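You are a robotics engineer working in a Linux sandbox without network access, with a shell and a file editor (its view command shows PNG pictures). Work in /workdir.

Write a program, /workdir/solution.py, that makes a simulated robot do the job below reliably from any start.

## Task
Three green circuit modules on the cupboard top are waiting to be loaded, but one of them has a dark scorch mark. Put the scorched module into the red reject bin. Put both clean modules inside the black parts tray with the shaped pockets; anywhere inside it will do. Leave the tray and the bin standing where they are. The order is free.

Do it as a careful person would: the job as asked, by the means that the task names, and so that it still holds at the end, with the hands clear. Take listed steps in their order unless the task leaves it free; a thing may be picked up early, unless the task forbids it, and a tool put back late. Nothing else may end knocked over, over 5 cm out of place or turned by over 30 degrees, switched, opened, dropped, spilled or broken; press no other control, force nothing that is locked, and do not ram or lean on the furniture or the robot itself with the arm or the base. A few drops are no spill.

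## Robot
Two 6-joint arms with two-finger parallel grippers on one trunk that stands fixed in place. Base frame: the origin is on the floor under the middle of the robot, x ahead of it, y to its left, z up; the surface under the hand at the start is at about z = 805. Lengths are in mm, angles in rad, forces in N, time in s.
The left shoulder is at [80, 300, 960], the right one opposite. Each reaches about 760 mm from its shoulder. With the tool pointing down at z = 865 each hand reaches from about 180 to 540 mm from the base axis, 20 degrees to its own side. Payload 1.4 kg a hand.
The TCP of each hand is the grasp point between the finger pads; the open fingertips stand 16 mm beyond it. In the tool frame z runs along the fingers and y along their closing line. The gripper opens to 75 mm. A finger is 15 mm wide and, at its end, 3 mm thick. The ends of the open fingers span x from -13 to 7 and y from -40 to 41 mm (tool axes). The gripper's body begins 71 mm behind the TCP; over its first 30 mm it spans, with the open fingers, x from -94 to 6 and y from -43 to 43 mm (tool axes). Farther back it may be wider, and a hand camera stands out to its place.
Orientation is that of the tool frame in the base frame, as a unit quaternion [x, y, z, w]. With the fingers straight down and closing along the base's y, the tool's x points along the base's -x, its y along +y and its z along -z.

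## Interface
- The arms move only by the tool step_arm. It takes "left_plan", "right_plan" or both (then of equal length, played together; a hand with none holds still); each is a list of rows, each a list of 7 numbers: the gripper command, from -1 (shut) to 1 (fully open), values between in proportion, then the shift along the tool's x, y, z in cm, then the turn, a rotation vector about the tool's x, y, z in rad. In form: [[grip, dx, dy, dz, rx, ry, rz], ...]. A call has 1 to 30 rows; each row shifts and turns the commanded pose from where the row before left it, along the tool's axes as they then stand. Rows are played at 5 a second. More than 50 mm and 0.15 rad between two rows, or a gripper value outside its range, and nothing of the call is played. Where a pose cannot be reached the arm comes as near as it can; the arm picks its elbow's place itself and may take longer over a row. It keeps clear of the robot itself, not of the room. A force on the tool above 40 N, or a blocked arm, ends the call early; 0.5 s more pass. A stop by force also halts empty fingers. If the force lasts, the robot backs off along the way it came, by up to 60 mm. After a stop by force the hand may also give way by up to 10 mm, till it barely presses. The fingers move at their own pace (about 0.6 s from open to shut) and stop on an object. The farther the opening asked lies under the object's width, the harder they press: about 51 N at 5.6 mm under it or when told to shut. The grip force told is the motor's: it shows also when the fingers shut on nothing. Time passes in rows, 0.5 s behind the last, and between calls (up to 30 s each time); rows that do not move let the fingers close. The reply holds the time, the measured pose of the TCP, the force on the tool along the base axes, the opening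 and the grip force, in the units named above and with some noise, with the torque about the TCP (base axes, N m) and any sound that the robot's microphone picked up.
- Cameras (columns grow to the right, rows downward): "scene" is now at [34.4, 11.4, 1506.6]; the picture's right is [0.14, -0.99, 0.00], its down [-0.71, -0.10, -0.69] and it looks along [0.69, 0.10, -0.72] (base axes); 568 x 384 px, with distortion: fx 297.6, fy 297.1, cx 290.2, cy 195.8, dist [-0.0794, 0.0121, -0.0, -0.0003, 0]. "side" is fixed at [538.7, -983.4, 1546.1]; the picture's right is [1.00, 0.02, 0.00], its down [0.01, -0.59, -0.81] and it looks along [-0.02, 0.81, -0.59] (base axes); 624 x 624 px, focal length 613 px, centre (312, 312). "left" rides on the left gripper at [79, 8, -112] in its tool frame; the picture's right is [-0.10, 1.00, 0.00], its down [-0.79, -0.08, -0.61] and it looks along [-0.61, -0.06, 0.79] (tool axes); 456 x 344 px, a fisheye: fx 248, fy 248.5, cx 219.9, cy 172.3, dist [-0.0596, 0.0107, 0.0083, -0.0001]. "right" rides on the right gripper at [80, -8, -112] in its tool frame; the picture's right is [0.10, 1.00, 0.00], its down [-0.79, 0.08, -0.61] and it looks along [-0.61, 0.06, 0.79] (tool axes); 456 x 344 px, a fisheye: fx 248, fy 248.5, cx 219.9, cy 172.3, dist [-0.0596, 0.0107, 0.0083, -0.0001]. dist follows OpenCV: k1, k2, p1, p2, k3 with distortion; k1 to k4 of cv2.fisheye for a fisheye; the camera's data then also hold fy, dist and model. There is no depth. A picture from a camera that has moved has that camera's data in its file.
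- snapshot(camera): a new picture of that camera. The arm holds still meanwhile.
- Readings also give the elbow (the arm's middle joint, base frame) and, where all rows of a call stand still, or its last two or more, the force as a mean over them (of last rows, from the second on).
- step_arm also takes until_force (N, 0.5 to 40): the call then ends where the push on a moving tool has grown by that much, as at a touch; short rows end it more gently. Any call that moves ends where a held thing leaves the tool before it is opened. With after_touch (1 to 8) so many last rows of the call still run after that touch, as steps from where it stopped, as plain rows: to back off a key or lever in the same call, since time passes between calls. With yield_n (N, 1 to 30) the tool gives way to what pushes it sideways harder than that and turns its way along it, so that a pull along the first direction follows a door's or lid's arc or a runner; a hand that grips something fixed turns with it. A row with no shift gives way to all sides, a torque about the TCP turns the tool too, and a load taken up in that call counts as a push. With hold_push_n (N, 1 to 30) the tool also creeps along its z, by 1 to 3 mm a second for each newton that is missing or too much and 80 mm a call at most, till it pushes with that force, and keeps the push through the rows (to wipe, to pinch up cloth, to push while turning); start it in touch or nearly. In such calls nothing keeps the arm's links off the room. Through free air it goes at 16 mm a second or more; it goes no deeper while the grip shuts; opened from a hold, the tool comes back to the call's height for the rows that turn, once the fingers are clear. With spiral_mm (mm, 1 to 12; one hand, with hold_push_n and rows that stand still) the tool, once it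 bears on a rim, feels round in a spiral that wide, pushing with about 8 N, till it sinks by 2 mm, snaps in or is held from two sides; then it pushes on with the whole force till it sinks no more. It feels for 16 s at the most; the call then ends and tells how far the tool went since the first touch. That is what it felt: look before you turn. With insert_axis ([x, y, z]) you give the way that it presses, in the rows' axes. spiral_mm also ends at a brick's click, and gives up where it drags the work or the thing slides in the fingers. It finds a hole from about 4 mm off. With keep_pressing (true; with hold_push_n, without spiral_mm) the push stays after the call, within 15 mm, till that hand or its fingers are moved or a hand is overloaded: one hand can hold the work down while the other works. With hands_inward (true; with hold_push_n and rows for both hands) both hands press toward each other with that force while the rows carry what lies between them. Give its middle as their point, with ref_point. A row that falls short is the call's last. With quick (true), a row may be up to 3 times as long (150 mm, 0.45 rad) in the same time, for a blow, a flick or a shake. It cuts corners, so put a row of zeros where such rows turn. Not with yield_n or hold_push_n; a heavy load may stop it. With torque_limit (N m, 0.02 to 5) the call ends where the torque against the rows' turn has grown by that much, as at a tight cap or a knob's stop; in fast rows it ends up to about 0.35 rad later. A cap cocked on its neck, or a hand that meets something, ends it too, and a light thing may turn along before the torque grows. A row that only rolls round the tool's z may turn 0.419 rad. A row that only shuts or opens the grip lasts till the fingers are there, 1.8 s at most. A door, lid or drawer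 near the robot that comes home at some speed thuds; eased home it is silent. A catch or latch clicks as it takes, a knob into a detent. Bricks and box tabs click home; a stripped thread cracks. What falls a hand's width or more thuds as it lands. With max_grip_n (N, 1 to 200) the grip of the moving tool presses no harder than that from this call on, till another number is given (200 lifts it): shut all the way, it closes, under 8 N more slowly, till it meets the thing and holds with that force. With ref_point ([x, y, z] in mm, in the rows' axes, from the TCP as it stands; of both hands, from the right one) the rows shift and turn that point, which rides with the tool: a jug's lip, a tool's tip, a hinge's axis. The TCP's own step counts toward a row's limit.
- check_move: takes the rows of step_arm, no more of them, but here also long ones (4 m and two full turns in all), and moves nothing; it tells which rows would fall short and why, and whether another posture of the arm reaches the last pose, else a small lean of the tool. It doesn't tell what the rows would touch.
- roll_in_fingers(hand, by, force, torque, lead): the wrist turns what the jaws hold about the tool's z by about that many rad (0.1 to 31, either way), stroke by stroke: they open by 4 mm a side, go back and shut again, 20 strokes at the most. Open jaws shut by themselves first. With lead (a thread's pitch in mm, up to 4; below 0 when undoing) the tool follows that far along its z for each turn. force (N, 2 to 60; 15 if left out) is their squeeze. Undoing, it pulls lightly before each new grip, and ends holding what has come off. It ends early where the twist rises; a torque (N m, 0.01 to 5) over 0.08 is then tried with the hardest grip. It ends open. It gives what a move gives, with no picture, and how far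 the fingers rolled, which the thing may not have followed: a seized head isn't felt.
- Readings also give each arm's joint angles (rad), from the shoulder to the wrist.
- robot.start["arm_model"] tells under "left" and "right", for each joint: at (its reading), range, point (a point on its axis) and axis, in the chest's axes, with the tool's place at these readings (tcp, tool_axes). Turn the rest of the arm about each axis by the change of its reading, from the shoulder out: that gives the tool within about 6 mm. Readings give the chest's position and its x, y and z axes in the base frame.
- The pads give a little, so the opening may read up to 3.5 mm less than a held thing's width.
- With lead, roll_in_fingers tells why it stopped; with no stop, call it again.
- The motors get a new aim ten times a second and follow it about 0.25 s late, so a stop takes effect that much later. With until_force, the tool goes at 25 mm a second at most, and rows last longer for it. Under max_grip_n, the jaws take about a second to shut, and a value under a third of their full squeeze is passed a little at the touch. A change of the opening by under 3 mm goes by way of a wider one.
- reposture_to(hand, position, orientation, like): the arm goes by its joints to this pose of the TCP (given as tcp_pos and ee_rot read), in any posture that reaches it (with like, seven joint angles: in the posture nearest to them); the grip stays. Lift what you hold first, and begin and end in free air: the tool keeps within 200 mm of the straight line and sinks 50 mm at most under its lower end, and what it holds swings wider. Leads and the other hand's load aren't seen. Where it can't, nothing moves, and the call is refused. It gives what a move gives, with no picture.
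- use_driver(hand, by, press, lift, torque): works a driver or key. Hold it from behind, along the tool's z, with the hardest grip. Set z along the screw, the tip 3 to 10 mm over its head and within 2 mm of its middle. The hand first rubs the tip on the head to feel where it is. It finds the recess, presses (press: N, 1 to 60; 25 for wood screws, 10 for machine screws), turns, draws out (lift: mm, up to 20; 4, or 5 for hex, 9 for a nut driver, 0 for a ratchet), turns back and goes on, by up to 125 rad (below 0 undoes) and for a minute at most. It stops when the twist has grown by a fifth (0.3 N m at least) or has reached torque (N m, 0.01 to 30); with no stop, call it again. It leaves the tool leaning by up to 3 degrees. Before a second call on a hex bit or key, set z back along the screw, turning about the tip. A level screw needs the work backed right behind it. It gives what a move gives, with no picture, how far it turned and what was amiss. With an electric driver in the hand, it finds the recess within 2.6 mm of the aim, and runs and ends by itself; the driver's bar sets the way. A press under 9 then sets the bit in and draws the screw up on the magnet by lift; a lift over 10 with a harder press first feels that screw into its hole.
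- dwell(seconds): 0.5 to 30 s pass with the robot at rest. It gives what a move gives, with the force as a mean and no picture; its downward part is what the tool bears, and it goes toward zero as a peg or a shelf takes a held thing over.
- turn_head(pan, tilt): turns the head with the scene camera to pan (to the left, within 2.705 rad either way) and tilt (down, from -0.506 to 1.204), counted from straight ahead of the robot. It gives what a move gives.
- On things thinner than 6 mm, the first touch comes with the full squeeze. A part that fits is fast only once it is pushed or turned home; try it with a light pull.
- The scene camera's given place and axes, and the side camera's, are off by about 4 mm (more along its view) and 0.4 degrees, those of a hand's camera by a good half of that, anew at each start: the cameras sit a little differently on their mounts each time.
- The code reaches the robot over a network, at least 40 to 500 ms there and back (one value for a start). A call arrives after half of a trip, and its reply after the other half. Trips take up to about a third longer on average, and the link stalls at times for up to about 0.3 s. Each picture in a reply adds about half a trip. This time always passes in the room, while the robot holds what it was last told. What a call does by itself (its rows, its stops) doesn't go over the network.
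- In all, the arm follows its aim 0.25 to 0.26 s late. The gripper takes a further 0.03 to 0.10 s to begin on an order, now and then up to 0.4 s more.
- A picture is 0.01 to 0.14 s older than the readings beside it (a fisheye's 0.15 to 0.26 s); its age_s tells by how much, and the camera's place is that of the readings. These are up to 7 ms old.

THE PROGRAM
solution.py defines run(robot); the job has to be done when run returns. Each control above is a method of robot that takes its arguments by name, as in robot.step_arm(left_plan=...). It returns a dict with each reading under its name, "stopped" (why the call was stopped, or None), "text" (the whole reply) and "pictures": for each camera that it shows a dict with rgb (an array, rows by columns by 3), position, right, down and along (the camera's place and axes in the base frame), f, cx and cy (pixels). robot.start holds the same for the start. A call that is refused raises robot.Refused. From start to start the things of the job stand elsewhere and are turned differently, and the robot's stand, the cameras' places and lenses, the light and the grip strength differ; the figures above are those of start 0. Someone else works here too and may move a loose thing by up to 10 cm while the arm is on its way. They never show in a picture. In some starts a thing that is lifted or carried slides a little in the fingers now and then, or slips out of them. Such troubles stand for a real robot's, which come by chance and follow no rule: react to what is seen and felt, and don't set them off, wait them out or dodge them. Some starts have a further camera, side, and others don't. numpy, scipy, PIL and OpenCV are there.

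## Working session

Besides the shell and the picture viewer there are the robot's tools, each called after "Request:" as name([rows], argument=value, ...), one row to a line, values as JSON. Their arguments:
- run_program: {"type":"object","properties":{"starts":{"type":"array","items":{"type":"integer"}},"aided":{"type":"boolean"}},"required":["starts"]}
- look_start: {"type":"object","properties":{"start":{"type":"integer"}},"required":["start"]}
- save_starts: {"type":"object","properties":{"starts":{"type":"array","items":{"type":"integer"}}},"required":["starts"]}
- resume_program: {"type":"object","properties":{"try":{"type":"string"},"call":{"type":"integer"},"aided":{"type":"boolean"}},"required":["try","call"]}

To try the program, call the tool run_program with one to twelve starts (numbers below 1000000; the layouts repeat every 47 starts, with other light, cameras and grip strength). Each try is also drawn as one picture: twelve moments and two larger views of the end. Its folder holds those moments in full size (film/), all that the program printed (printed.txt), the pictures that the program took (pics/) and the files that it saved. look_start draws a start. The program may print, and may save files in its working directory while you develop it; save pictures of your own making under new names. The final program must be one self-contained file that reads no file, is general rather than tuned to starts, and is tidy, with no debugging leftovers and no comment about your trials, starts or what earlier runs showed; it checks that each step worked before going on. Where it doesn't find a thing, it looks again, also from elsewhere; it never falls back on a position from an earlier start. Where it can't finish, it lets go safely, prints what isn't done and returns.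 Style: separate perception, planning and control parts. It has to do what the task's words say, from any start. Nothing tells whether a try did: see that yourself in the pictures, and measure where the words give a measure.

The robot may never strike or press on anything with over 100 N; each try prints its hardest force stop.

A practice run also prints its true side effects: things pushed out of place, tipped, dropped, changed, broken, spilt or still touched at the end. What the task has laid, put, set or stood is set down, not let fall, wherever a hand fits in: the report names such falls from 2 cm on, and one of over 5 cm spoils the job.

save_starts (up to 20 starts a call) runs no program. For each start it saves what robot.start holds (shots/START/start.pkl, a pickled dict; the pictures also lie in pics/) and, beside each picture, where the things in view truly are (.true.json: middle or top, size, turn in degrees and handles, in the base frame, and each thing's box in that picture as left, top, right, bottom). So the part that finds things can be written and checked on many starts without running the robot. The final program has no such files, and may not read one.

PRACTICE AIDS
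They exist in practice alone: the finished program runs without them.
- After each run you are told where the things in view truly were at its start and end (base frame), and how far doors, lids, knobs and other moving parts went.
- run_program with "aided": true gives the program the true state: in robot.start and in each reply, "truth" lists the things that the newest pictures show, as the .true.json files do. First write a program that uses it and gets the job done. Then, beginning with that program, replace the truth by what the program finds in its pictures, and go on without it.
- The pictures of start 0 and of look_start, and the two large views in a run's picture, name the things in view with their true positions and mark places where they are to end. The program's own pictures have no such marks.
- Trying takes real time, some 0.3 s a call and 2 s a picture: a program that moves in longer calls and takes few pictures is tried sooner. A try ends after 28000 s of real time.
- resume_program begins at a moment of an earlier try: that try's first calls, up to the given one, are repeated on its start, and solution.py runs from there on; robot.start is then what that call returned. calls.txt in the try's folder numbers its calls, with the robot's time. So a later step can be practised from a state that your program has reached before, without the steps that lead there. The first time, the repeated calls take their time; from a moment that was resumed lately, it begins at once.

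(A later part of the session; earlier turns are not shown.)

```bash
cd /workdir && ls -la src dev && cat src/a_head.py src/b_shapes.py
```

```text
dev:
total 88
drwxr-xr-x 2 agent agent 4096 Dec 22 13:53 .
drwxr-xr-x 9 agent agent 4096 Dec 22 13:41 ..
-rw-r--r-- 1 agent agent 3525 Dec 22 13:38 ba.py
-rw-r--r-- 1 agent agent 3432 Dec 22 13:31 base.py
-rw-r--r-- 1 agent agent 1232 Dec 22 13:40 cam.py
-rw-r--r-- 1 agent agent  422 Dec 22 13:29 common.py
-rw-r--r-- 1 agent agent 1288 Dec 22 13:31 e1.py
-rw-r--r-- 1 agent agent 1635 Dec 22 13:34 e2.py
-rw-r--r-- 1 agent agent 1196 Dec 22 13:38 e3.py
-rw-r--r-- 1 agent agent  718 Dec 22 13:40 hv.py
-rw-r--r-- 1 agent agent  588 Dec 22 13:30 kin.py
-rw-r--r-- 1 agent agent 1651 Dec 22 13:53 lib.py
-rw-r--r-- 1 agent agent  742 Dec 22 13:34 mont.py
-rw-r--r-- 1 agent agent 1706 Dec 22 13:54 o1.txt
-rw-r--r-- 1 agent agent 1833 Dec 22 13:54 o2.txt
-rw-r--r-- 1 agent agent  802 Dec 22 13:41 t1.py
-rw-r--r-- 1 agent agent  450 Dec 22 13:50 t1b.py
-rw-r--r-- 1 agent agent  817 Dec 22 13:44 t2.py
-rw-r--r-- 1 agent agent 1373 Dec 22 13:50 t3.py
-rw-r--r-- 1 agent agent 1215 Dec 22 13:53 t4.py
-rw-r--r-- 1 agent agent 2015 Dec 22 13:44 x4.py
-rw-r--r-- 1 agent agent 1646 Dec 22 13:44 x_common.py

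src:
total 60
drwxr-xr-x 2 agent agent  4096 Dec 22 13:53 .
drwxr-xr-x 9 agent agent  4096 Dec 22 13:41 ..
-rw-r--r-- 1 agent agent  3498 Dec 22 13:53 a_head.py
-rw-r--r-- 1 agent agent  4206 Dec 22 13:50 b_shapes.py
-rw-r--r-- 1 agent agent 14324 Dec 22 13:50 c_perception.py
-rw-r--r-- 1 agent agent 18714 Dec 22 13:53 d_planning.py
-rw-r--r-- 1 agent agent  3422 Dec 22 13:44 e_control.py
"""Sort three circuit modules: the scorched one into the red bin, the clean ones into the tray.

Lengths are in mm and angles in rad. A pose is a 4x4 matrix, in the base frame unless
stated otherwise. The parts of the file: geometry, shapes, perception, planning, control
and the job itself.
"""
from collections import Counter
from dataclasses import dataclass
from itertools import product

import cv2
import numpy as np
from scipy.optimize import minimize
from scipy.spatial import ConvexHull
from scipy.spatial.transform import Rotation

# ======================================================================================
# Geometry
# ======================================================================================


def pose(rotation, position):
    """Pose, or stack of poses, from rotation matrices and positions."""
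    rotation, position = np.asarray(rotation, float), np.asarray(position, float)
    out = np.zeros(np.broadcast_shapes(rotation.shape[:-2], position.shape[:-1]) + (4, 4))
    out[..., :3, :3], out[..., :3, 3], out[..., 3, 3] = rotation, position, 1
    return out


def about(axis, angle):
    """Rotation matrices about the axis 'x', 'y' or 'z'."""
    i = "xyz".index(axis)
    j, k = (i + 1) % 3, (i + 2) % 3
    out = np.zeros(np.shape(angle) + (3, 3))
    out[..., i, i] = 1
    out[..., j, j] = out[..., k, k] = np.cos(angle)
    out[..., k, j], out[..., j, k] = np.sin(angle), -np.sin(angle)
    return out


def from_vector(vector):
    return Rotation.from_rotvec(vector).as_matrix()


def to_vector(rotation):
    return Rotation.from_matrix(rotation).as_rotvec()


def inverse(frame):
    return np.linalg.inv(frame)


def apply(frame, points):
    """Points given in a frame (or in each of a stack of frames), seen from outside it."""
    origin = frame[:3, 3] if frame.ndim == 2 else frame[..., None, :3, 3]
    return np.asarray(points, float) @ np.swapaxes(frame[..., :3, :3], -1, -2) + origin


def shifted(frame, shift):
    return pose(frame[..., :3, :3], frame[..., :3, 3] + np.asarray(shift, float))


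def raised(frame, height):
    return shifted(frame, np.multiply.outer(height, [0, 0, 1]))


def standing(x, y, z, yaw):
    """Level pose."""
    return pose(about("z", yaw), np.stack(np.broadcast_arrays(x, y, z), -1))


def yaw_of(frame):
    return np.arctan2(frame[..., 1, 0] - frame[..., 0, 1], frame[..., 0, 0] + frame[..., 1, 1])


def gap(a, b):
    """Distance and angle between two poses."""
    step = inverse(a) @ b
    return np.linalg.norm(step[:3, 3]), np.linalg.norm(to_vector(step[:3, :3]))


def line(a, b, step=25.0, turn=0.1):
    """Evenly spaced poses on the straight way from a (left out) to b."""
    distance, angle = gap(a, b)
    count = int(max(1, np.ceil(distance / step), np.ceil(angle / turn)))
    share = np.arange(1, count + 1)[:, None] / count
    spin = from_vector(share * to_vector(b[:3, :3] @ a[:3, :3].T))
    return pose(spin @ a[:3, :3], a[:3, 3] + share * (b[:3, 3] - a[:3, 3]))


def rectangle(x0, x1, y0, y1):
    return np.array([(x0, y0), (x1, y0), (x1, y1), (x0, y1)], float)


def disc(x, y, radius):
    angle = np.linspace(0, 2 * np.pi, 12, endpoint=False)
    return np.stack([x + radius * np.cos(angle), y + radius * np.sin(angle)], -1)


def prism(outline, *heights):
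    """Corners of an outline repeated at each of the heights."""
    return np.array([(x, y, z) for z in heights for x, y in outline], float)


def box_corners(box):
    return prism(rectangle(*box[:4]), *box[4:])


# ======================================================================================
# Shapes. Each thing's frame lies in the middle of its foot; a box is x0, x1, y0, y1, z0, z1.
# ======================================================================================

TABLE_Z = 805.0

# A module is an L-shaped board, too wide for the gripper except at the tab with the connector.
BOARD_TOP = 10.0
BOARD, TAB = (-43, 43, -56, 18, 0, BOARD_TOP), (-43, 11, 18, 56, 0, BOARD_TOP)
CONNECTOR = (-39.5, 7.8, 36.3, 52.7, BOARD_TOP, 29.7)
MODULE_BOXES = (BOARD, TAB, CONNECTOR)

GREEN, EDGE, TABLE_COLOUR = (150, 163, 135), (80, 90, 72), (185, 187, 190)
BLACK, GREY, WHITE = (35, 35, 36), (85, 87, 92), (232, 232, 228)
COPPER, GOLD, SINGED, CHARRED = (145, 72, 30), (130, 105, 45), (100, 82, 55), (50, 46, 45)

RESISTOR_ROWS = (((-36, -46.4), (-8.6, -46.4), 7), ((-19.8, -3.8), (-4.5, -3.8), 4),
                 ((22.6, -14.1), (38, -14.1), 4), ((-9.6, -28.2), (-9.6, -38.4), 3),
                 ((14.5, -20.2), (14.5, -30.3), 3), ((14.5, 5.1), (14.5, 0.1), 2))
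# Outline, foot height, top height, top colour, side colour; in the order of drawing.
SCORCH_MARK = (
    [(disc(x, y, r), 10, 10, SINGED, SINGED)
     for x, y, r in ((-12, -19, 19), (-14, 1, 16), (1, 7, 11), (11, -14, 11))]
    + [(disc(x, y, r), 10, 10, CHARRED, CHARRED)
       for x, y, r in ((-11, -17, 15), (-12, -1, 13), (5, -14, 8))])
CLEAN_PADS = [(disc(x, y, 4), 10, 10, GOLD, GOLD) for x, y in ((-18.8, -11.8), (9.5, 8.3))]
COMPONENTS = (
    [(disc(x, y, 2.7), 10, 10, GREY, GREY) for x, y in ((-39, -52), (39, -52), (39, 13), (6, 31))]
    + [(disc(x, y, 4), 10, 10, GOLD, GOLD) for x, y in ((-35.3, -10.8), (26.7, -19.7))]
    + [(rectangle(x - 1.3, x + 1.3, y - 0.9, y + 0.9), 10, 10, BLACK, BLACK)
       for first, last, count in RESISTOR_ROWS for x, y in np.linspace(first, last, count)]
    + [(rectangle(-3, 6, -26.7, -17.7), 10, 11, BLACK, BLACK),
       (rectangle(-23, -0.5, 4.5, 20.3), 10, 13, BLACK, BLACK),
       (rectangle(-19, -5, 10, 17), 13, 13, GREY, GREY),
       (rectangle(19.6, 33.6, -3.8, 8.3), 10, 14, WHITE, GREEN),
       (rectangle(18.2, 38.2, -46.8, -24.8), 10, 14.5, GREY, GREY),
       (rectangle(20.4, 36.0, -45.0, -26.6), 14.5, 14.5, WHITE, WHITE),
       (rectangle(22.5, 34.0, -43.0, -33.5), 14.5, 14.5, (150, 150, 148), WHITE),
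       (disc(-26.2, -26.2, 10), 10, 14.5, BLACK, BLACK),
       (disc(-26.2, -26.2, 7.6), 15, 15, COPPER, COPPER)]
    + [(disc(x, y, 4.3), 10, 16, GREY, BLACK) for x, y in ((-32, 22.5), (-33, 2.3), (8, -43.5))]
    + [(rectangle(-40, 8.3, 32.5, 36.3), 10, 11, (200, 200, 198), GREY),
       (rectangle(*CONNECTOR[:4]), *CONNECTOR[4:], WHITE, BLACK),
       (rectangle(-37.2, 5.5, 38.4, 50.6), 29.7, 29.7, (25, 24, 20), BLACK)])
# Bare board inside the scorch mark, and bare board away from it.
MARK_SPOTS = prism([(-13, 0), (-8, -9), (-13, -8), (-3, -11), (5, -13), (-20, 0)], BOARD_TOP)
PLAIN_SPOTS = prism([(25, -9), (34, -9), (20, 13), (-20, -52), (-5, -52), (12, -36)], BOARD_TOP)

BIN_FLOOR, BIN_RIM = 4.0, 125.0
BIN_WALLS = ((-73, -69, -116, 116, 0, BIN_RIM), (69, 73, -116, 116, 0, BIN_RIM),
             (-73, 73, 107, 116, 0, BIN_RIM), (-73, 73, -116, -110, 0, 69),
             (-73, -62, -116, -110, 0, BIN_RIM), (62, 73, -116, -110, 0, BIN_RIM))
BIN_BOTTOM = (-73, 73, -116, 116, 0, BIN_FLOOR)
BIN_INSIDE = np.array([69.0, 108.0])

TRAY_DECK, TRAY_RIM = 68.0, 84.0
TRAY_BODY = (-200, 200, -190, 190, 0, TRAY_DECK)
TRAY_WALLS = ((-210, -188, -200, 200, 0, TRAY_RIM), (188, 210, -200, 200, 0, TRAY_RIM),
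              (-210, 210, -200, -178, 0, TRAY_RIM), (-210, 210, 178, 200, 0, TRAY_RIM))
TRAY_INSIDE = np.array([188.0, 178.0])
TRAY_OUTLINE = np.concatenate([disc(x, y, 22) for x, y in rectangle(-188, 188, -178, 178)])

# Cuts through a finger in the tool frame: z, least x, greatest x, thickness.
FINGER_CUTS = ((16, -7, 7, 3), (2, -15, 7, 4), (-12, -23, 7, 6), (-26, -33, 7, 10),
               (-40, -47, 7, 16), (-54, -68, 7, 22), (-68, -92, 7, 24))


def finger_outline(opening, side):
    return np.array([(x, side * (opening / 2 + y), z) for z, x0, x1, thickness in FINGER_CUTS
                     for x in (x0, x1) for y in (0, thickness)])
```

```bash
cd /workdir && cat src/c_perception.py
```

```text
# ======================================================================================
# Perception
# ======================================================================================

ALL_TURNS = np.radians(np.arange(0, 360, 10))
LEVEL_SLACK = (30, 30, 0.1, 0.001, 0.001, 0.4)
HAND_SLACK = (30, 30, 8, 0.05, 0.05, 0.4)
GOOD_MATCH = 0.55
SCORCH_SHADE = 0.62


def fill(image, points, colour):
    """Paint the convex hull of points given in (fractional) pixels."""
    hull = cv2.convexHull(np.round(np.clip(points, -4000, 4000) * 16).astype(np.int32))
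    cv2.fillConvexPoly(image, hull, colour, cv2.LINE_8, 4)


def blur(image, sigma):
    return cv2.GaussianBlur(image, (0, 0), max(sigma, 0.3))


class View:
    """A picture with its camera, and a mask of the pixels that the robot does not hide."""

    def __init__(self, picture):
        self.rgb = np.asarray(picture["rgb"], np.float32)
        axes = np.array([picture["right"], picture["down"], picture["along"]], float).T
        self.pose = pose(axes, picture["position"])
        self.focal = np.array([picture["f"], picture.get("fy", picture["f"])], float)
        self.centre = np.array([picture["cx"], picture["cy"]], float) - 0.5
        self.dist = np.array(picture.get("dist", np.zeros(5)), float)
        self.fisheye = picture.get("model") == "fisheye"
        self.free = np.ones(self.rgb.shape[:2], np.uint8)
        if self.fisheye:
            row, column = np.indices(self.free.shape)
            radius = np.hypot(column - self.centre[0], row - self.centre[1])
            self.free[radius > self.focal[0]] = 0

    def project(self, points):
        x, y, z = np.moveaxis((points - self.pose[:3, 3]) @ self.pose[:3, :3], -1, 0)
        radius = np.hypot(x, y) + 1e-9
        if self.fisheye:
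            angle = np.minimum(np.arctan2(radius, z), 1.7)
            bent = angle * np.polyval([*self.dist[::-1], 1], angle ** 2)
        else:
            slope = np.minimum(radius / np.maximum(z, 1), 3)
            bent = slope * np.polyval([*self.dist[[4, 1, 0]], 1], slope ** 2)
        return np.stack([x, y], -1) * (bent / radius)[..., None] * self.focal + self.centre

    def hide(self, solids, border):
        """Mask out convex solids (given by their corners) with a border in pixels."""
        for corners in solids:
            fill(self.free, self.project(corners), 0)
        self.free = cv2.erode(self.free, np.ones((2 * border + 1,) * 2, np.uint8))

    def sample(self, points):
        """Colour at a 2-D array of points in space, and whether each is in free sight."""
        where = self.project(points).astype(np.float32)
        colour = cv2.remap(self.rgb, where, None, cv2.INTER_LINEAR,
                           borderMode=cv2.BORDER_REPLICATE)
        return colour, cv2.remap(self.free, where, None, cv2.INTER_NEAREST) > 0

    def eye_in(self, frame):
        return apply(inverse(frame), self.pose[:3, 3])

    def pixel_size_at(self, frame):
        return np.linalg.norm(self.eye_in(frame)) / self.focal[0]


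@dataclass
class Module:
    pose: np.ndarray
    match: float      # correlation of the picture with the drawn module
    seen: float       # share of the module in free sight
    shade: float      # brightness where a scorch mark would be, relative to the bare board

    @property
    def scorched(self):
        return self.shade < SCORCH_SHADE


def flat_grid(half, cell):
    """Square grid of points in the plane z = 0."""
    ticks = np.arange(-int(half / cell), int(half / cell) + 1) * cell
    x, y = np.meshgrid(ticks, ticks)
    return np.stack([x, y, np.zeros(x.shape)], -1)


def draw_module(frame, eye, scorched, grid):
    """A module as seen from the eye, cast onto a flat grid: its colour, height and cover.

    The module's frame and the eye are given in the frame of the grid.
    """
    fine = 4
    scale, size = fine / (grid[0, 1, 0] - grid[0, 0, 0]), fine * len(grid)
    canvas = np.empty((size, size, 4), np.uint8)
    cv2.rectangle(canvas, (0, 0), (size, size), (*TABLE_COLOUR, 0), -1)

    def paint(outline, foot, top, colour):
        ray = apply(frame, prism(outline, foot, top)) - eye
        cast = eye - ray * eye[2] / np.minimum(ray[:, 2:], -1)
        fill(canvas, cast[:, :2] * scale + (size - 1) / 2, (*colour, 4 * (foot + top)))

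    for foot, colour in ((0, EDGE), (BOARD_TOP, GREEN)):
        for box in (BOARD, TAB):
            paint(rectangle(*box[:4]), foot, BOARD_TOP, colour)
    for outline, foot, top, colour, side in (SCORCH_MARK if scorched else CLEAN_PADS) + COMPONENTS:
        if top > foot:
            paint(outline, foot, top, side)
        paint(outline, top, top, colour)
    small = cv2.resize(canvas, grid.shape[:2], interpolation=cv2.INTER_AREA).astype(np.float32)
    return small[..., :3].copy(), np.maximum(small[..., 3] / 8, BOARD_TOP / 2), small[..., 3] > 0


def widened(mask, cells):
    kernel = np.ones((2 * abs(int(cells)) + 1,) * 2, np.uint8)
    return (cv2.dilate if cells > 0 else cv2.erode)(mask.astype(np.uint8), kernel) > 0


def detail(image, mask, sigma):
    """Contrast of the masked part of an image at one scale, free of shading and colour cast."""
    mask = mask.astype(np.float32)
    fine, broad = (blur(image * mask[..., None], s) / (blur(mask, s)[..., None] + 1e-6) + 8
                   for s in (sigma, 3 + 2.5 * sigma))
    return np.log(fine / broad)


def search_module(view, spot, radius, turns, cell=3.0):
    """Best level pose of a module within the radius of a spot, among the given turns."""
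    plane = raised(pose(np.eye(3), spot), BOARD_TOP)
    image, free = view.sample(apply(plane, flat_grid(90 + radius, cell / 2)))
    image, free = blur(image, 1.0)[::2, ::2], free[::2, ::2].astype(np.float32)
    image = detail(image, free, 0.7).mean(-1) * free
    grid, best = flat_grid(90, cell), (-np.inf, None)

    def slide(a, b):
        return cv2.matchTemplate(a, b, cv2.TM_CCORR)

    for yaw, scorched in product(turns, (False, True)):
        colour, _, cover = draw_module(standing(0, 0, -BOARD_TOP, yaw), view.eye_in(plane),
                                       scorched, grid)
        mask = widened(cover, 1).astype(np.float32)
        drawn = detail(colour, np.ones_like(mask), 0.9).mean(-1) * mask
        power = np.maximum(slide(free, drawn ** 2), 0.5 * (drawn ** 2).sum())
        score = slide(image, drawn) / np.sqrt(power * (slide(image ** 2, mask).clip(0) + 1))
        _, top, _, at = cv2.minMaxLoc(score)
        if top > best[0]:
            x, y = spot[:2] + (np.array(at) - (len(score) - 1) / 2) * cell
            best = (top, standing(x, y, spot[2], yaw))
    return best[1]


def shade_of(view, frame):
    """Brightness at the place of the scorch mark relative to the bare board."""
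    colour, free = view.sample(apply(frame, np.stack([MARK_SPOTS, PLAIN_SPOTS])))
    mark, plain = (np.median(c[f] if f.any() else c) for c, f in zip(colour[..., 1], free))
    return float(mark / max(plain, 1))


def compare_module(view, frame, scorched, sigma, on_table):
    """Compare the picture with a module drawn at a pose, both blurred by sigma.

    Returns the correlation, the share in sight, and the normal equations for a better pose.
    """
    middle, pixel = np.array([0, 0, BOARD_TOP]), view.pixel_size_at(frame)
    eye = view.eye_in(frame)
    screen = pose(Rotation.align_vectors([eye - middle], [[0, 0, 1]])[0].as_matrix(), middle)
    cell = max(np.clip(0.7 * pixel, 0.8, 1.6), sigma / 2)
    grid, distance = flat_grid(85, cell), np.linalg.norm(eye - middle)
    drawn, height, cover = draw_module(inverse(screen), np.array([0, 0, distance]), scorched, grid)
    image, free = view.sample(apply(frame @ screen, grid))
    used = widened(cover, 2 + sigma / cell if on_table else -1) & free
    if eye[2] < 2 * BOARD_TOP or used.sum() <= 0.15 * cover.sum():
        return 0.0, 0.0, np.zeros((6, 6)), np.zeros(6)

    drawn = detail(blur(drawn, 0.6 * pixel / cell), used, sigma / cell)
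    image = detail(image, used, sigma / cell)
    power = np.mean(drawn[used] ** 2) + 1e-6
    image *= np.sqrt(power / (np.mean(image[used] ** 2) + 1e-6))
    error = image - drawn
    weight = 1 / (1 + blur((error ** 2).mean(-1) * used, 1.5)[used] / (0.6 * sigma * power))

    slope_y, slope_x = (g[used] for g in np.gradient((drawn + image) / 2, cell, axis=(0, 1)))
    slope_z = (slope_x * grid[used][:, :1] + slope_y * grid[used][:, 1:2]) / distance
    ray = apply(screen, grid[used]) - eye
    depth = np.clip((height[used] - eye[2]) / np.minimum(ray[:, 2], -1), 0.6, 1.6)[:, None]
    slope = np.stack([slope_x, slope_y, slope_z], -1) @ screen[:3, :3].T / depth[..., None]
    lever = (eye + ray * depth)[:, None]
    jacobian = -np.concatenate([slope, np.cross(lever, slope)], -1).reshape(-1, 6)
    trusted = jacobian.T * np.repeat(weight, 3) * (cell / np.hypot(sigma, pixel)) ** 2 / (5 * power)
    match = np.mean(image[used] * drawn[used]) / power
    return match, free[cover].mean(), trusted @ jacobian, trusted @ error[used].ravel()


def align_module(view, start, slack, scorched=None, on_table=True):
    """Refine a module's pose, from coarse to fine, till its drawing lies on the picture.

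    slack: how far the pose may be expected to lie from the start, along and about its axes.
    """
    frame, stiffness = start, 1 / np.asarray(slack, float) ** 2
    for sigma in (4, 2, 1):
        marked = shade_of(view, frame) < SCORCH_SHADE if scorched is None else scorched
        for _ in range(8):
            match, seen, normal, gradient = compare_module(view, frame, marked, sigma, on_table)
            moved = inverse(start) @ frame
            pull = stiffness * np.r_[moved[:3, 3], to_vector(moved[:3, :3])]
            step = np.linalg.solve(normal + np.diag(stiffness), gradient - pull)
            frame = frame @ pose(from_vector(step[3:]), step[:3])
            if np.linalg.norm(step * [1, 1, 1, 40, 40, 40]) < 0.1 * sigma:
                break
    return Module(frame, float(match), float(seen), shade_of(view, frame))


def green_spots(view, height, count, cell=4.0):
    """The places at a height that look most like a circuit board, the likeliest first."""
    x, y = np.meshgrid(np.arange(180, 980, cell), np.arange(-800, 800, cell))
    image, free = view.sample(np.stack([x, y, np.full(x.shape, height + BOARD_TOP)], -1))
    red, green, blue = np.moveaxis(image / np.median(image[free], 0), -1, 0)
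    tint = ((green - blue - np.maximum(red - green, 0) / 2).clip(0) * free).astype(np.float32)
    score = blur(tint, 18 / cell) - blur(tint, 60 / cell)
    spots = []
    for _ in range(count):
        at = np.unravel_index(score.argmax(), score.shape)
        if score[at] < 0.012:
            break
        spots.append(np.array([x[at], y[at], height]))
        score[np.hypot(x - x[at], y - y[at]) < 70] = 0
    return spots


def find_modules(view):
    """The modules that lie face up on the cupboard top."""
    found = []
    for spot in green_spots(view, TABLE_Z, 6):
        module = align_module(view, search_module(view, spot, 42, ALL_TURNS), LEVEL_SLACK)
        if module.match > GOOD_MATCH and module.seen > 0.6:
            found.append(module)
    found.sort(key=lambda module: -module.match)
    return [module for i, module in enumerate(found)
            if all(gap(module.pose, other.pose)[0] > 50 for other in found[:i])]


def fit_outline(view, likeness, solids, height, turns):
    """Level pose at which the solids best cover the pixels that look like the thing.

    likeness runs from -1 (unlike) to 1. Returns the pose and the overlap, from 0 to 1.
    """
    likeness = (likeness * view.free).astype(np.float32)
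    corners = np.concatenate(solids)
    cell, size = 10.0, int(np.ptp(corners[:, :2], axis=0).mean() / 10)
    x, y = np.meshgrid(np.arange(290, 1050, cell), np.arange(-900, 900, cell))
    where = view.project(np.stack([x, y, np.full(x.shape, TABLE_Z + height)], -1))
    plan = cv2.remap(likeness, where.astype(np.float32), None, cv2.INTER_LINEAR)
    inner, outer = (cv2.blur(plan, (n, n), borderType=cv2.BORDER_CONSTANT)
                    for n in (size, size + 14))
    at = np.unravel_index((inner - 0.6 * outer).argmax(), plan.shape)

    fine = 2
    large = cv2.resize(likeness, None, fx=fine, fy=fine, interpolation=cv2.INTER_LINEAR)

    def frame_of(values):
        return standing(values[0], values[1], TABLE_Z, values[2] / 100)

    def outline(values):
        mask = np.zeros(large.shape, np.uint8)
        for solid in solids:
            fill(mask, (view.project(apply(frame_of(values), solid)) + 0.5) * fine - 0.5, 1)
        return mask.view(bool)

    def descend(values, step, calls):
        simplex = np.vstack([values, values + step * np.eye(3)])
        return minimize(lambda v: -large[outline(v)].sum(), values, method="Nelder-Mead",
                        options={"initial_simplex": simplex, "maxfev": calls, "xatol": 0.2})

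    rough = [descend(np.array([x[at], y[at], 100 * yaw]), 25, 70) for yaw in turns]
    rough.sort(key=lambda result: result.fun)
    best = min((descend(result.x, 6, 90) for result in rough[:3]), key=lambda r: r.fun).x
    inside = outline(best)
    around = widened(inside, 8 * fine) & ~inside
    hits = (large[inside] > 0).sum()
    misses = (large[inside] < 0).sum() + (large[around] > 0).sum()
    return frame_of(best), hits / max(hits + misses, 0.6 * inside.sum(), 1)


def balanced(view):
    """The picture's colours relative to those of the cupboard top."""
    x, y = np.meshgrid(np.arange(400, 750, 10.0), np.arange(-450, 450, 10.0))
    colour, free = view.sample(np.stack([x, y, np.full(x.shape, TABLE_Z)], -1))
    return view.rgb / np.maximum(np.percentile(colour[free], 75, axis=0), 1)


def find_bin(view):
    red, green, blue = np.moveaxis(balanced(view), -1, 0)
    redness = (red - np.maximum(green, blue)) / (red + 0.1)
    solids = [box_corners(box) for box in (*BIN_WALLS, BIN_BOTTOM)]
    return fit_outline(view, np.clip((redness - 0.24) / 0.16, -1, 1), solids, BIN_RIM / 2,
                       np.radians(np.arange(0, 360, 30)))


def find_tray(view):
    darkness = np.clip((0.55 - balanced(view).max(-1)) / 0.15, -1, 1)
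    solids = [box_corners(TRAY_BODY), prism(TRAY_OUTLINE, TRAY_DECK, TRAY_RIM)]
    return fit_outline(view, darkness, solids, TRAY_DECK, np.radians(np.arange(0, 180, 30)))
```

```bash
cd /workdir && cat src/d_planning.py
```

```text
# ======================================================================================
# Planning
# ======================================================================================


class Kinematics:
    """Closed-form kinematics of one arm: swing, shoulder, elbow, wrist pitch, wrist yaw, roll.

    The tool truly lies off the pose that the motors report: turned by skew, moved by shift.
    """

    UPPER_ARM, FOREARM, CROOK = 264.0, np.hypot(60, 245), np.arctan2(60, 245)
    WRIST_TO_TCP = np.array([44.0, 0.0, 166.3])
    LOW = np.array([-2.2, -1.2, 0.0, -1.51, -1.3, -2.03])
    HIGH = np.array([2.2, 1.95, 2.75, 1.51, 1.3, 2.03])
    STRETCH = 514.0

    def __init__(self, side):
        self.side = side
        self.foot = np.array([60.0, 300.0 * side, 960.0])
        self.skew, self.shift = np.eye(4), np.zeros(3)

    def to_true(self, reported):
        return shifted(reported @ self.skew, self.shift)

    def to_reported(self, tool):
        return shifted(tool, -self.shift) @ inverse(self.skew)

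    def calibrate(self, reported, true):
        self.skew = pose(reported[:3, :3].T @ true[:3, :3], np.zeros(3))
        self.shift = true[:3, 3] - reported[:3, 3]

    def tool(self, joints):
        swing, shoulder, elbow, pitch, yaw, roll = np.moveaxis(np.asarray(joints, float), -1, 0)
        return self.to_true(
            pose(about("z", swing), self.foot) @ pose(about("y", shoulder), [20, 0, 0])
            @ pose(about("y", elbow), [0, 0, 264]) @ pose(about("y", pitch), [-60, 0, 245])
            @ pose(about("x", yaw) @ about("z", roll), [0, 0, 74])
            @ pose(np.eye(3), self.WRIST_TO_TCP))

    def solve(self, tool):
        """Joint angles for tool poses, and the reserve to the arm's limits (roughly in mm)."""
        tool = self.to_reported(tool)
        axes = tool[..., :3, :3]
        wrist = tool[..., :3, 3] - axes @ self.WRIST_TO_TCP - self.foot
        swing = np.arctan2(wrist[..., 1], wrist[..., 0])
        axes = about("z", -swing) @ axes
        slope = np.arctan2(axes[..., 0, 2], axes[..., 2, 2]) % (2 * np.pi)
        axes = about("y", -slope) @ axes
        yaw = np.arctan2(-axes[..., 1, 2], axes[..., 2, 2])
        roll = np.arctan2(-axes[..., 0, 1], axes[..., 0, 0])
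        out = np.hypot(wrist[..., 0], wrist[..., 1]) - 20 - 74 * np.sin(slope)
        up = wrist[..., 2] - 74 * np.cos(slope)
        span, a, b = np.hypot(out, up), self.UPPER_ARM, self.FOREARM
        held = np.minimum(span, self.STRETCH)
        bend = np.arccos(np.clip((held ** 2 - a ** 2 - b ** 2) / (2 * a * b), -1, 1))
        shoulder = np.arctan2(out, up) - np.arctan2(b * np.sin(bend), a + b * np.cos(bend))
        elbow = bend + self.CROOK
        joints = np.stack([swing, shoulder, elbow, slope - shoulder - elbow, yaw, roll], -1)
        room = np.minimum(joints - self.LOW, self.HIGH - joints).min(-1)
        return np.clip(joints, self.LOW, self.HIGH), np.minimum(self.STRETCH - span, 100 * room)

    def joints(self, tool):
        return self.solve(tool)[0]

    def reserve(self, tool):
        return self.solve(tool)[1]

    def nearest(self, tool):
        """The poses themselves where they are in reach, else close ones that are."""
        return self.tool(self.joints(tool))

    def bearing(self, points):
        return np.arctan2(points[..., 1] - self.foot[1], points[..., 0] - self.foot[0])

    def distance(self, points):
        return np.linalg.norm(points[..., :2] - self.foot[:2], axis=-1)

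    def rest_pose(self):
        return self.tool([1.0 * self.side, -0.2, 1.65, 1.3, 0, 0])

    def skeleton(self, tool):
        """Places of the shoulder, the elbow and the wrist."""
        swing, shoulder, elbow = self.joints(tool)[:3]
        links = [[20, 0, 0], about("y", shoulder) @ [0, 0, 264],
                 about("y", shoulder + elbow) @ [-60, 0, 245]]
        return apply(pose(about("z", swing), self.foot), np.cumsum(links, 0))

    def ascent(self, tool, height, points, step=15.0):
        """Poses from the tool's upward, with the lowest of its points rising plumb.

        The hand tips outward about that point as far as it must to stay in reach.
        """
        placed = apply(tool, points)
        pivot = pose(about("z", self.joints(tool)[0]), placed[placed[:, 2].argmin()])
        tips = pose(about("y", -np.arange(0, 0.9, 0.01)), np.zeros(3))
        heights = np.linspace(0, height, int(np.ceil(height / step)) + 1)
        options = raised((pivot @ tips @ inverse(pivot) @ tool)[None], heights[:, None])
        reserve = np.minimum(self.reserve(options), min(3, self.reserve(tool) - 1e-6))
        return options[np.arange(len(heights)), reserve.argmax(1)]


def along_edges(corners, spacing=16.0):
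    """Points all round a closed polygon."""
    return np.concatenate([
        np.linspace(a, b, int(np.ceil(np.linalg.norm(b - a) / spacing)), endpoint=False)
        for a, b in zip(corners, np.roll(corners, -1, 0))])


def hand_points(opening):
    """Points on the fingers, and with some room to spare on the body, wrist and camera."""
    rings = [cut[[0, 1, 3, 2]] for side in (-1, 1)
             for cut in finger_outline(opening, side).reshape(-1, 4, 3)]
    rings += [prism(rectangle(-98, 8, -50, 50), z) for z in (-68, -100)]
    wrist = [prism(disc(-44, 0, radius), z)
             for z, radius in ((-125, 38), (-155, 38), (-190, 50), (-240, 55))]
    stalk = [prism([(x, -12), (x, 12)], -112) for x in range(0, 70, 16)]
    camera = [prism(disc(88, 0, radius) * [1, 1.25], -124 + z)
              for z, radius in ((-26, 11), (-11, 26), (11, 26), (26, 11))]
    return np.concatenate([along_edges(ring) for ring in rings] + wrist + stalk + camera)


MODULE_POINTS = np.concatenate([along_edges(prism(rectangle(*box[:4]), z))
                                for box in MODULE_BOXES for z in box[4:]])
MODULE_MIDDLE = np.array([-4.0, -3.0, 7.0])


class Terrain:
    """Height map of what stands on the cupboard, widened by a range of safety margins."""

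    CELL, CORNER, CELLS = 2.0, np.array([0.0, -900.0]), (550, 900)
    WIDEST = 30

    def __init__(self, things):
        solids = [apply(frame, box_corners(box)) for frame, boxes in things for box in boxes]
        plan = np.zeros(self.CELLS[::-1], np.uint8)
        for corners in sorted(solids, key=lambda solid: solid[:, 2].max()):
            fill(plan, (corners[:, :2] - self.CORNER) / self.CELL, corners[:, 2].max() - TABLE_Z)
        self.heights = np.array([
            cv2.dilate(plan, cv2.getStructuringElement(cv2.MORPH_ELLIPSE, (size, size)))
            for size in range(1, self.WIDEST + 2, 2)])

    def headroom(self, frames, points, margin):
        """How far the points of each frame can sink while keeping the margin to the sides."""
        placed = apply(frames, points)
        x, y = (((placed[..., i] - self.CORNER[i]) / self.CELL + 0.5).astype(int)
                .clip(0, self.CELLS[i] - 1) for i in (0, 1))
        layer = np.round(np.asarray(margin) / self.CELL).astype(int)[..., None]
        return (placed[..., 2] - self.heights[layer, y, x]).min(-1) - TABLE_Z


@dataclass
class Scene:
    bin: np.ndarray
    tray: np.ndarray
    waiting: list        # modules that are not yet where they belong
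    loaded: list         # modules in the tray
    ground: np.ndarray   # points known to lie on the cupboard top

    def terrain(self, without=None):
        modules = [(module.pose, MODULE_BOXES) for module in self.waiting + self.loaded
                   if module is not without]
        return Terrain([(self.bin, (BIN_BOTTOM, *BIN_WALLS)),
                        (self.tray, (TRAY_BODY, *TRAY_WALLS)), *modules])

    def inland(self, points):
        """How far the points lie inside the part of the cupboard top that is known."""
        sides = ConvexHull(self.ground[:, :2]).equations
        return -(points[..., :2] @ sides[:, :2].T + sides[:, 2]).max(-1)


@dataclass(eq=False)
class Grasp:
    tool: np.ndarray     # pose of the tool in the module's frame
    opening: float       # with which the fingers come and go
    cost: float

    def __post_init__(self):
        self.points = hand_points(self.opening)


def make_grasps():
    """Pinches of the connector's flanks and grips across the tab, leaning by various angles."""
    grasps = []
    for quarter, lean in product(range(4), np.radians([-25, -12, 0, 12, 24, 34, 42])):
        axes = about("z", quarter * np.pi / 2) @ about("y", np.pi - lean)
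        if quarter % 2:
            tips, opening, cost = [-16.0, 41.0, 1.0], 75.0, 3.0
        else:
            tips, opening, cost = [-14.0, 44.5, 13.0], 46.0, 0.0
        position = np.array(tips) - 16 * axes[:, 2] + [0, 0, 7 * abs(np.sin(lean))]
        position[:2] += 5 * axes[:2, 2]
        grasps.append(Grasp(pose(axes, position), opening, cost + 14 * lean ** 2))
    return grasps


GRASPS = make_grasps()
HOVER = 45.0
DETOUR_COST = 22.0


def access_cost(kinematics, grasp, frames, terrain):
    """Cost of having the hand at a grasp on a module at each of the poses (inf: it can't)."""
    tools = frames @ grasp.tool
    reserve = np.minimum(kinematics.reserve(tools), kinematics.reserve(raised(tools, 25)) + 4)
    cost = np.where(reserve > 6, 0.6 * (22 - reserve).clip(0), np.inf)
    close = np.flatnonzero(np.isfinite(cost))
    for margin, penalty in ((22, 3), (14, 10), (8, np.inf)):
        close = close[terrain.headroom(tools[close], grasp.points, margin) < -1]
        cost[close] += penalty
    return cost


def pointing(azimuth, lean, roll):
    """Tool axes that lean from straight down toward the azimuth."""
    return about("z", azimuth) @ about("y", np.pi - lean) @ about("z", roll)


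def evolve(cost_of, low, high, rounds):
    """Random search with refinement for the least cost within bounds: (cost, values)."""
    random, span = np.random.default_rng(0), np.subtract(high, low)
    values = random.uniform(low, high, (150 * rounds, len(low)))
    cost = cost_of(values)
    for spread in np.geomspace(0.14, 0.012, rounds):
        keep = np.argsort(cost)[:16]
        young = np.repeat(values[keep], 16, 0)
        young = np.clip(young + random.normal(0, spread, young.shape) * span, low, high)
        values, cost = np.r_[values[keep], young], np.r_[cost[keep], cost_of(young)]
    return cost.min(), values[cost.argmin()]


def place_in_bin(kinematics, grasp, held, scene, terrain, effort=1):
    """Cost and tool pose for setting the module on the bin's floor, as flat as reach allows."""
    load, middle = apply(held, MODULE_POINTS), apply(held, MODULE_MIDDLE)
    floor = TABLE_Z + BIN_FLOOR

    def tools_for(values):
        x, y, azimuth, lean, roll, margin = values.T
        spot = apply(scene.bin, np.stack([x, y, np.zeros(len(x))], -1))
        axes = pointing(kinematics.bearing(spot) + azimuth, lean, roll)
        tools = pose(axes, spot - axes @ middle)
        return raised(tools, -np.minimum(terrain.headroom(tools, load, margin),
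                                         terrain.headroom(tools, grasp.points, margin) - 3))

    def cost_of(values):
        tools = tools_for(values)
        drop = apply(tools, load)[..., 2].min(-1) - floor
        topple = apply(tools, middle[None])[:, 0, 2] - MODULE_MIDDLE[2] - floor - drop
        sideways = (np.abs(tools[:, 2, 1]) - 0.45).clip(0)
        return (2 * drop + 0.4 * topple + 0.2 * (22 - values[:, 5]) ** 2 + 200 * sideways
                + 6 * (3 - kinematics.reserve(tools)).clip(0))

    cost, values = evolve(cost_of, (-55, -95, -0.8, -0.1, -2, 8), (55, 95, 0.8, 1.5, 2, 22),
                          8 * effort)
    tool = tools_for(values[None])[0]
    fits = kinematics.reserve(tool) > 0 and apply(tool, load)[:, 2].min() - floor < 40
    return (cost if fits else np.inf), tool


def place_in_tray(kinematics, grasp, held, scene, terrain, effort=1):
    """Cost and tool pose for laying the module on the tray's deck.

    Askew to the pockets, it bridges them and lies flat.
    """
    random = np.random.default_rng(0)
    x, y, yaw = random.uniform((-125, -115, -np.pi), (125, 115, np.pi), (700 * effort, 3)).T
    local = standing(x, y, TRAY_DECK, yaw)
    inset = (TRAY_INSIDE - np.abs(apply(local, MODULE_POINTS)[..., :2]).max(1)).min(-1)
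    frames = scene.tray @ local
    cost = 0.4 * (45 - inset).clip(0) + 8 * np.cos(2 * yaw) ** 2
    cost += 0.01 * kinematics.distance(frames[:, :3, 3])
    fits = (inset > 20) & (terrain.headroom(frames, MODULE_POINTS, 18) > -1)
    if not fits.any():
        return np.inf, None
    frames, hold = frames[fits], Grasp(inverse(held), grasp.opening, 0)
    cost = cost[fits] + access_cost(kinematics, hold, frames, terrain)
    cost += 6 * (terrain.headroom(frames, MODULE_POINTS, 30) < -1)
    return cost.min(), frames[cost.argmin()] @ hold.tool


@dataclass
class Transfer:
    """Pick a module up and put it in its container, or (with a stage) back on the cupboard."""
    cost: float
    module: Module
    hand: str
    grasp: Grasp
    stage: np.ndarray = None


@dataclass
class Slide:
    """Press the fingertips on a module and draw it over the cupboard top."""
    cost: float
    module: Module
    hand: str
    tool: np.ndarray     # in the module's frame
    shift: np.ndarray


def placer_for(module):
    return place_in_bin if module.scorched else place_in_tray


def plan_transfer(arms, scene, module, setbacks):
    """The cheapest first transfer on the module's way, directly or by way of a stage."""
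    terrain = scene.terrain(without=module)
    pick, finish = {}, {}
    for (hand, kinematics), grasp in product(arms.items(), GRASPS):
        base = grasp.cost + 12 * setbacks[hand, grasp]
        pick[hand, grasp] = base + access_cost(kinematics, grasp, module.pose[None], terrain)[0]
        finish[hand, grasp] = base + placer_for(module)(
            kinematics, grasp, inverse(grasp.tool), scene, terrain)[0]
    way = min(pick, key=lambda way: pick[way] + finish[way])
    direct = Transfer(pick[way] + finish[way], module, *way)
    if direct.cost <= min(pick.values()) + min(finish.values()) + DETOUR_COST:
        return direct

    low, high = scene.ground.min(0), scene.ground.max(0)
    x, y, yaw = np.random.default_rng(0).uniform(
        (*low[:2], -np.pi), (min(high[0], 620), high[1], np.pi), (5000, 3)).T
    stages = standing(x, y, TABLE_Z, yaw)
    stages = stages[scene.inland(stages[:, :3, 3]) > 55]
    stages = stages[terrain.headroom(stages, MODULE_POINTS, 24) > -1][:500]
    if not len(stages):
        return direct
    access = np.array([access_cost(arms[hand], grasp, stages, terrain) for hand, grasp in pick])
    first = access + np.array(list(pick.values()))[:, None]
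    second = access + np.array([finish[way] + way[1].cost for way in pick])[:, None]
    carry = np.linalg.norm(stages[:, :3, 3] - module.pose[:3, 3], axis=1)
    total = first.min(0) + second.min(0) + 0.02 * carry + DETOUR_COST
    best = total.argmin()
    if direct.cost <= total[best]:
        return direct
    return Transfer(total[best], module, *list(pick)[first[:, best].argmin()], stages[best])


def plan_slide(hand, kinematics, scene, module):
    """A way to draw a module that can't be gripped to where there is reach and room."""
    terrain, points = scene.terrain(without=module), hand_points(0)
    connector = Terrain([(module.pose, [CONNECTOR])])
    tips = np.concatenate([finger_outline(0, side)[:4] for side in (-1, 1)])
    bearing = kinematics.bearing(module.pose[:3, 3])

    def moves_for(values):
        x, y, azimuth, lean, roll, heading, length = values.T
        spot = apply(module.pose, np.stack([x, y, np.full(len(x), BOARD_TOP + 2)], -1))
        axes = pointing(bearing + azimuth, lean, roll)
        lowest = tips[(axes[:, 2] @ tips.T).argmin(1)]
        shift = -length[:, None] * about("z", bearing + heading)[..., 0]
        return pose(axes, spot - np.einsum("nij,nj->ni", axes, lowest)), shift

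    def cost_of(values):
        tools, shift = moves_for(values)
        end = shifted(module.pose, shift)
        reserve = kinematics.reserve(tools)
        faults = (6 - reserve).clip(0) + (-connector.headroom(tools, points, 10)).clip(0)
        faults += (55 - scene.inland(end[:, :3, 3])).clip(0)
        for share, margin in ((0.0, 0), (0.25, 6), (0.5, 12), (0.75, 16), (1.0, 20)):
            faults += (-terrain.headroom(shifted(tools, share * shift), points, 14)).clip(0)
            faults += (-1 - terrain.headroom(shifted(module.pose, share * shift),
                                             MODULE_POINTS, margin)).clip(0)
        return (1000 * (faults > 0) + 10 * faults + 0.6 * (25 - reserve).clip(0)
                + 0.15 * (kinematics.distance(end[:, :3, 3]) - 520).clip(0)
                + 0.2 * np.linalg.norm(values[:, :2] - MODULE_MIDDLE[:2], axis=1)
                + 15 * values[:, 3] + 5 * values[:, 2] ** 2 + 8 * values[:, 5] ** 2)

    cost, values = evolve(cost_of, (-26, -38, -0.7, 0, -1.9, -1.5, 50),
                          (26, 5, 0.7, 1.2, 1.9, 1.5, 180), 14)
    tools, shift = moves_for(values[None])
    return Slide(cost if cost < 1000 else np.inf, module, hand,
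                 inverse(module.pose) @ tools[0], shift[0])


def plan_step(arms, scene, setbacks):
    """The next thing to do, for the nearest module that anything can be done for."""
    modules = sorted(scene.waiting, key=lambda module: module.pose[0, 3])
    for module in modules:
        step = plan_transfer(arms, scene, module, setbacks)
        if np.isfinite(step.cost):
            return step
    for module in modules:
        step = min((plan_slide(hand, kinematics, scene, module)
                    for hand, kinematics in arms.items()), key=lambda slide: slide.cost)
        if np.isfinite(step.cost):
            return step
    return None


def plan_route(kinematics, start, goal, points, terrain):
    """The lowest way up, across and down that keeps the points well clear of everything."""
    lifts = (0, 25, 50, 80, 110, 145, 190)
    ups, downs = ({lift: kinematics.ascent(end, lift, points) for lift in lifts}
                  for end in (start, goal))
    best = (-np.inf, None)
    for up, down in sorted(product(lifts, lifts), key=lambda pair: np.hypot(*pair)):
        a, b = kinematics.joints(ups[up][-1]), kinematics.joints(downs[down][-1])
        across = kinematics.tool(np.linspace(a, b, 40))
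        room = terrain.headroom(across, points, 24).min()
        if room > best[0]:
            rows = max(np.abs(b - a).max() / 0.09, gap(across[0], across[-1])[0] / 25)
            across = kinematics.tool(np.linspace(a, b, int(rows) + 2))
            best = (room, np.concatenate([ups[up][1:], across[1:], downs[down][::-1][1:]]))
        if room > 24:
            break
    return best[1]
```

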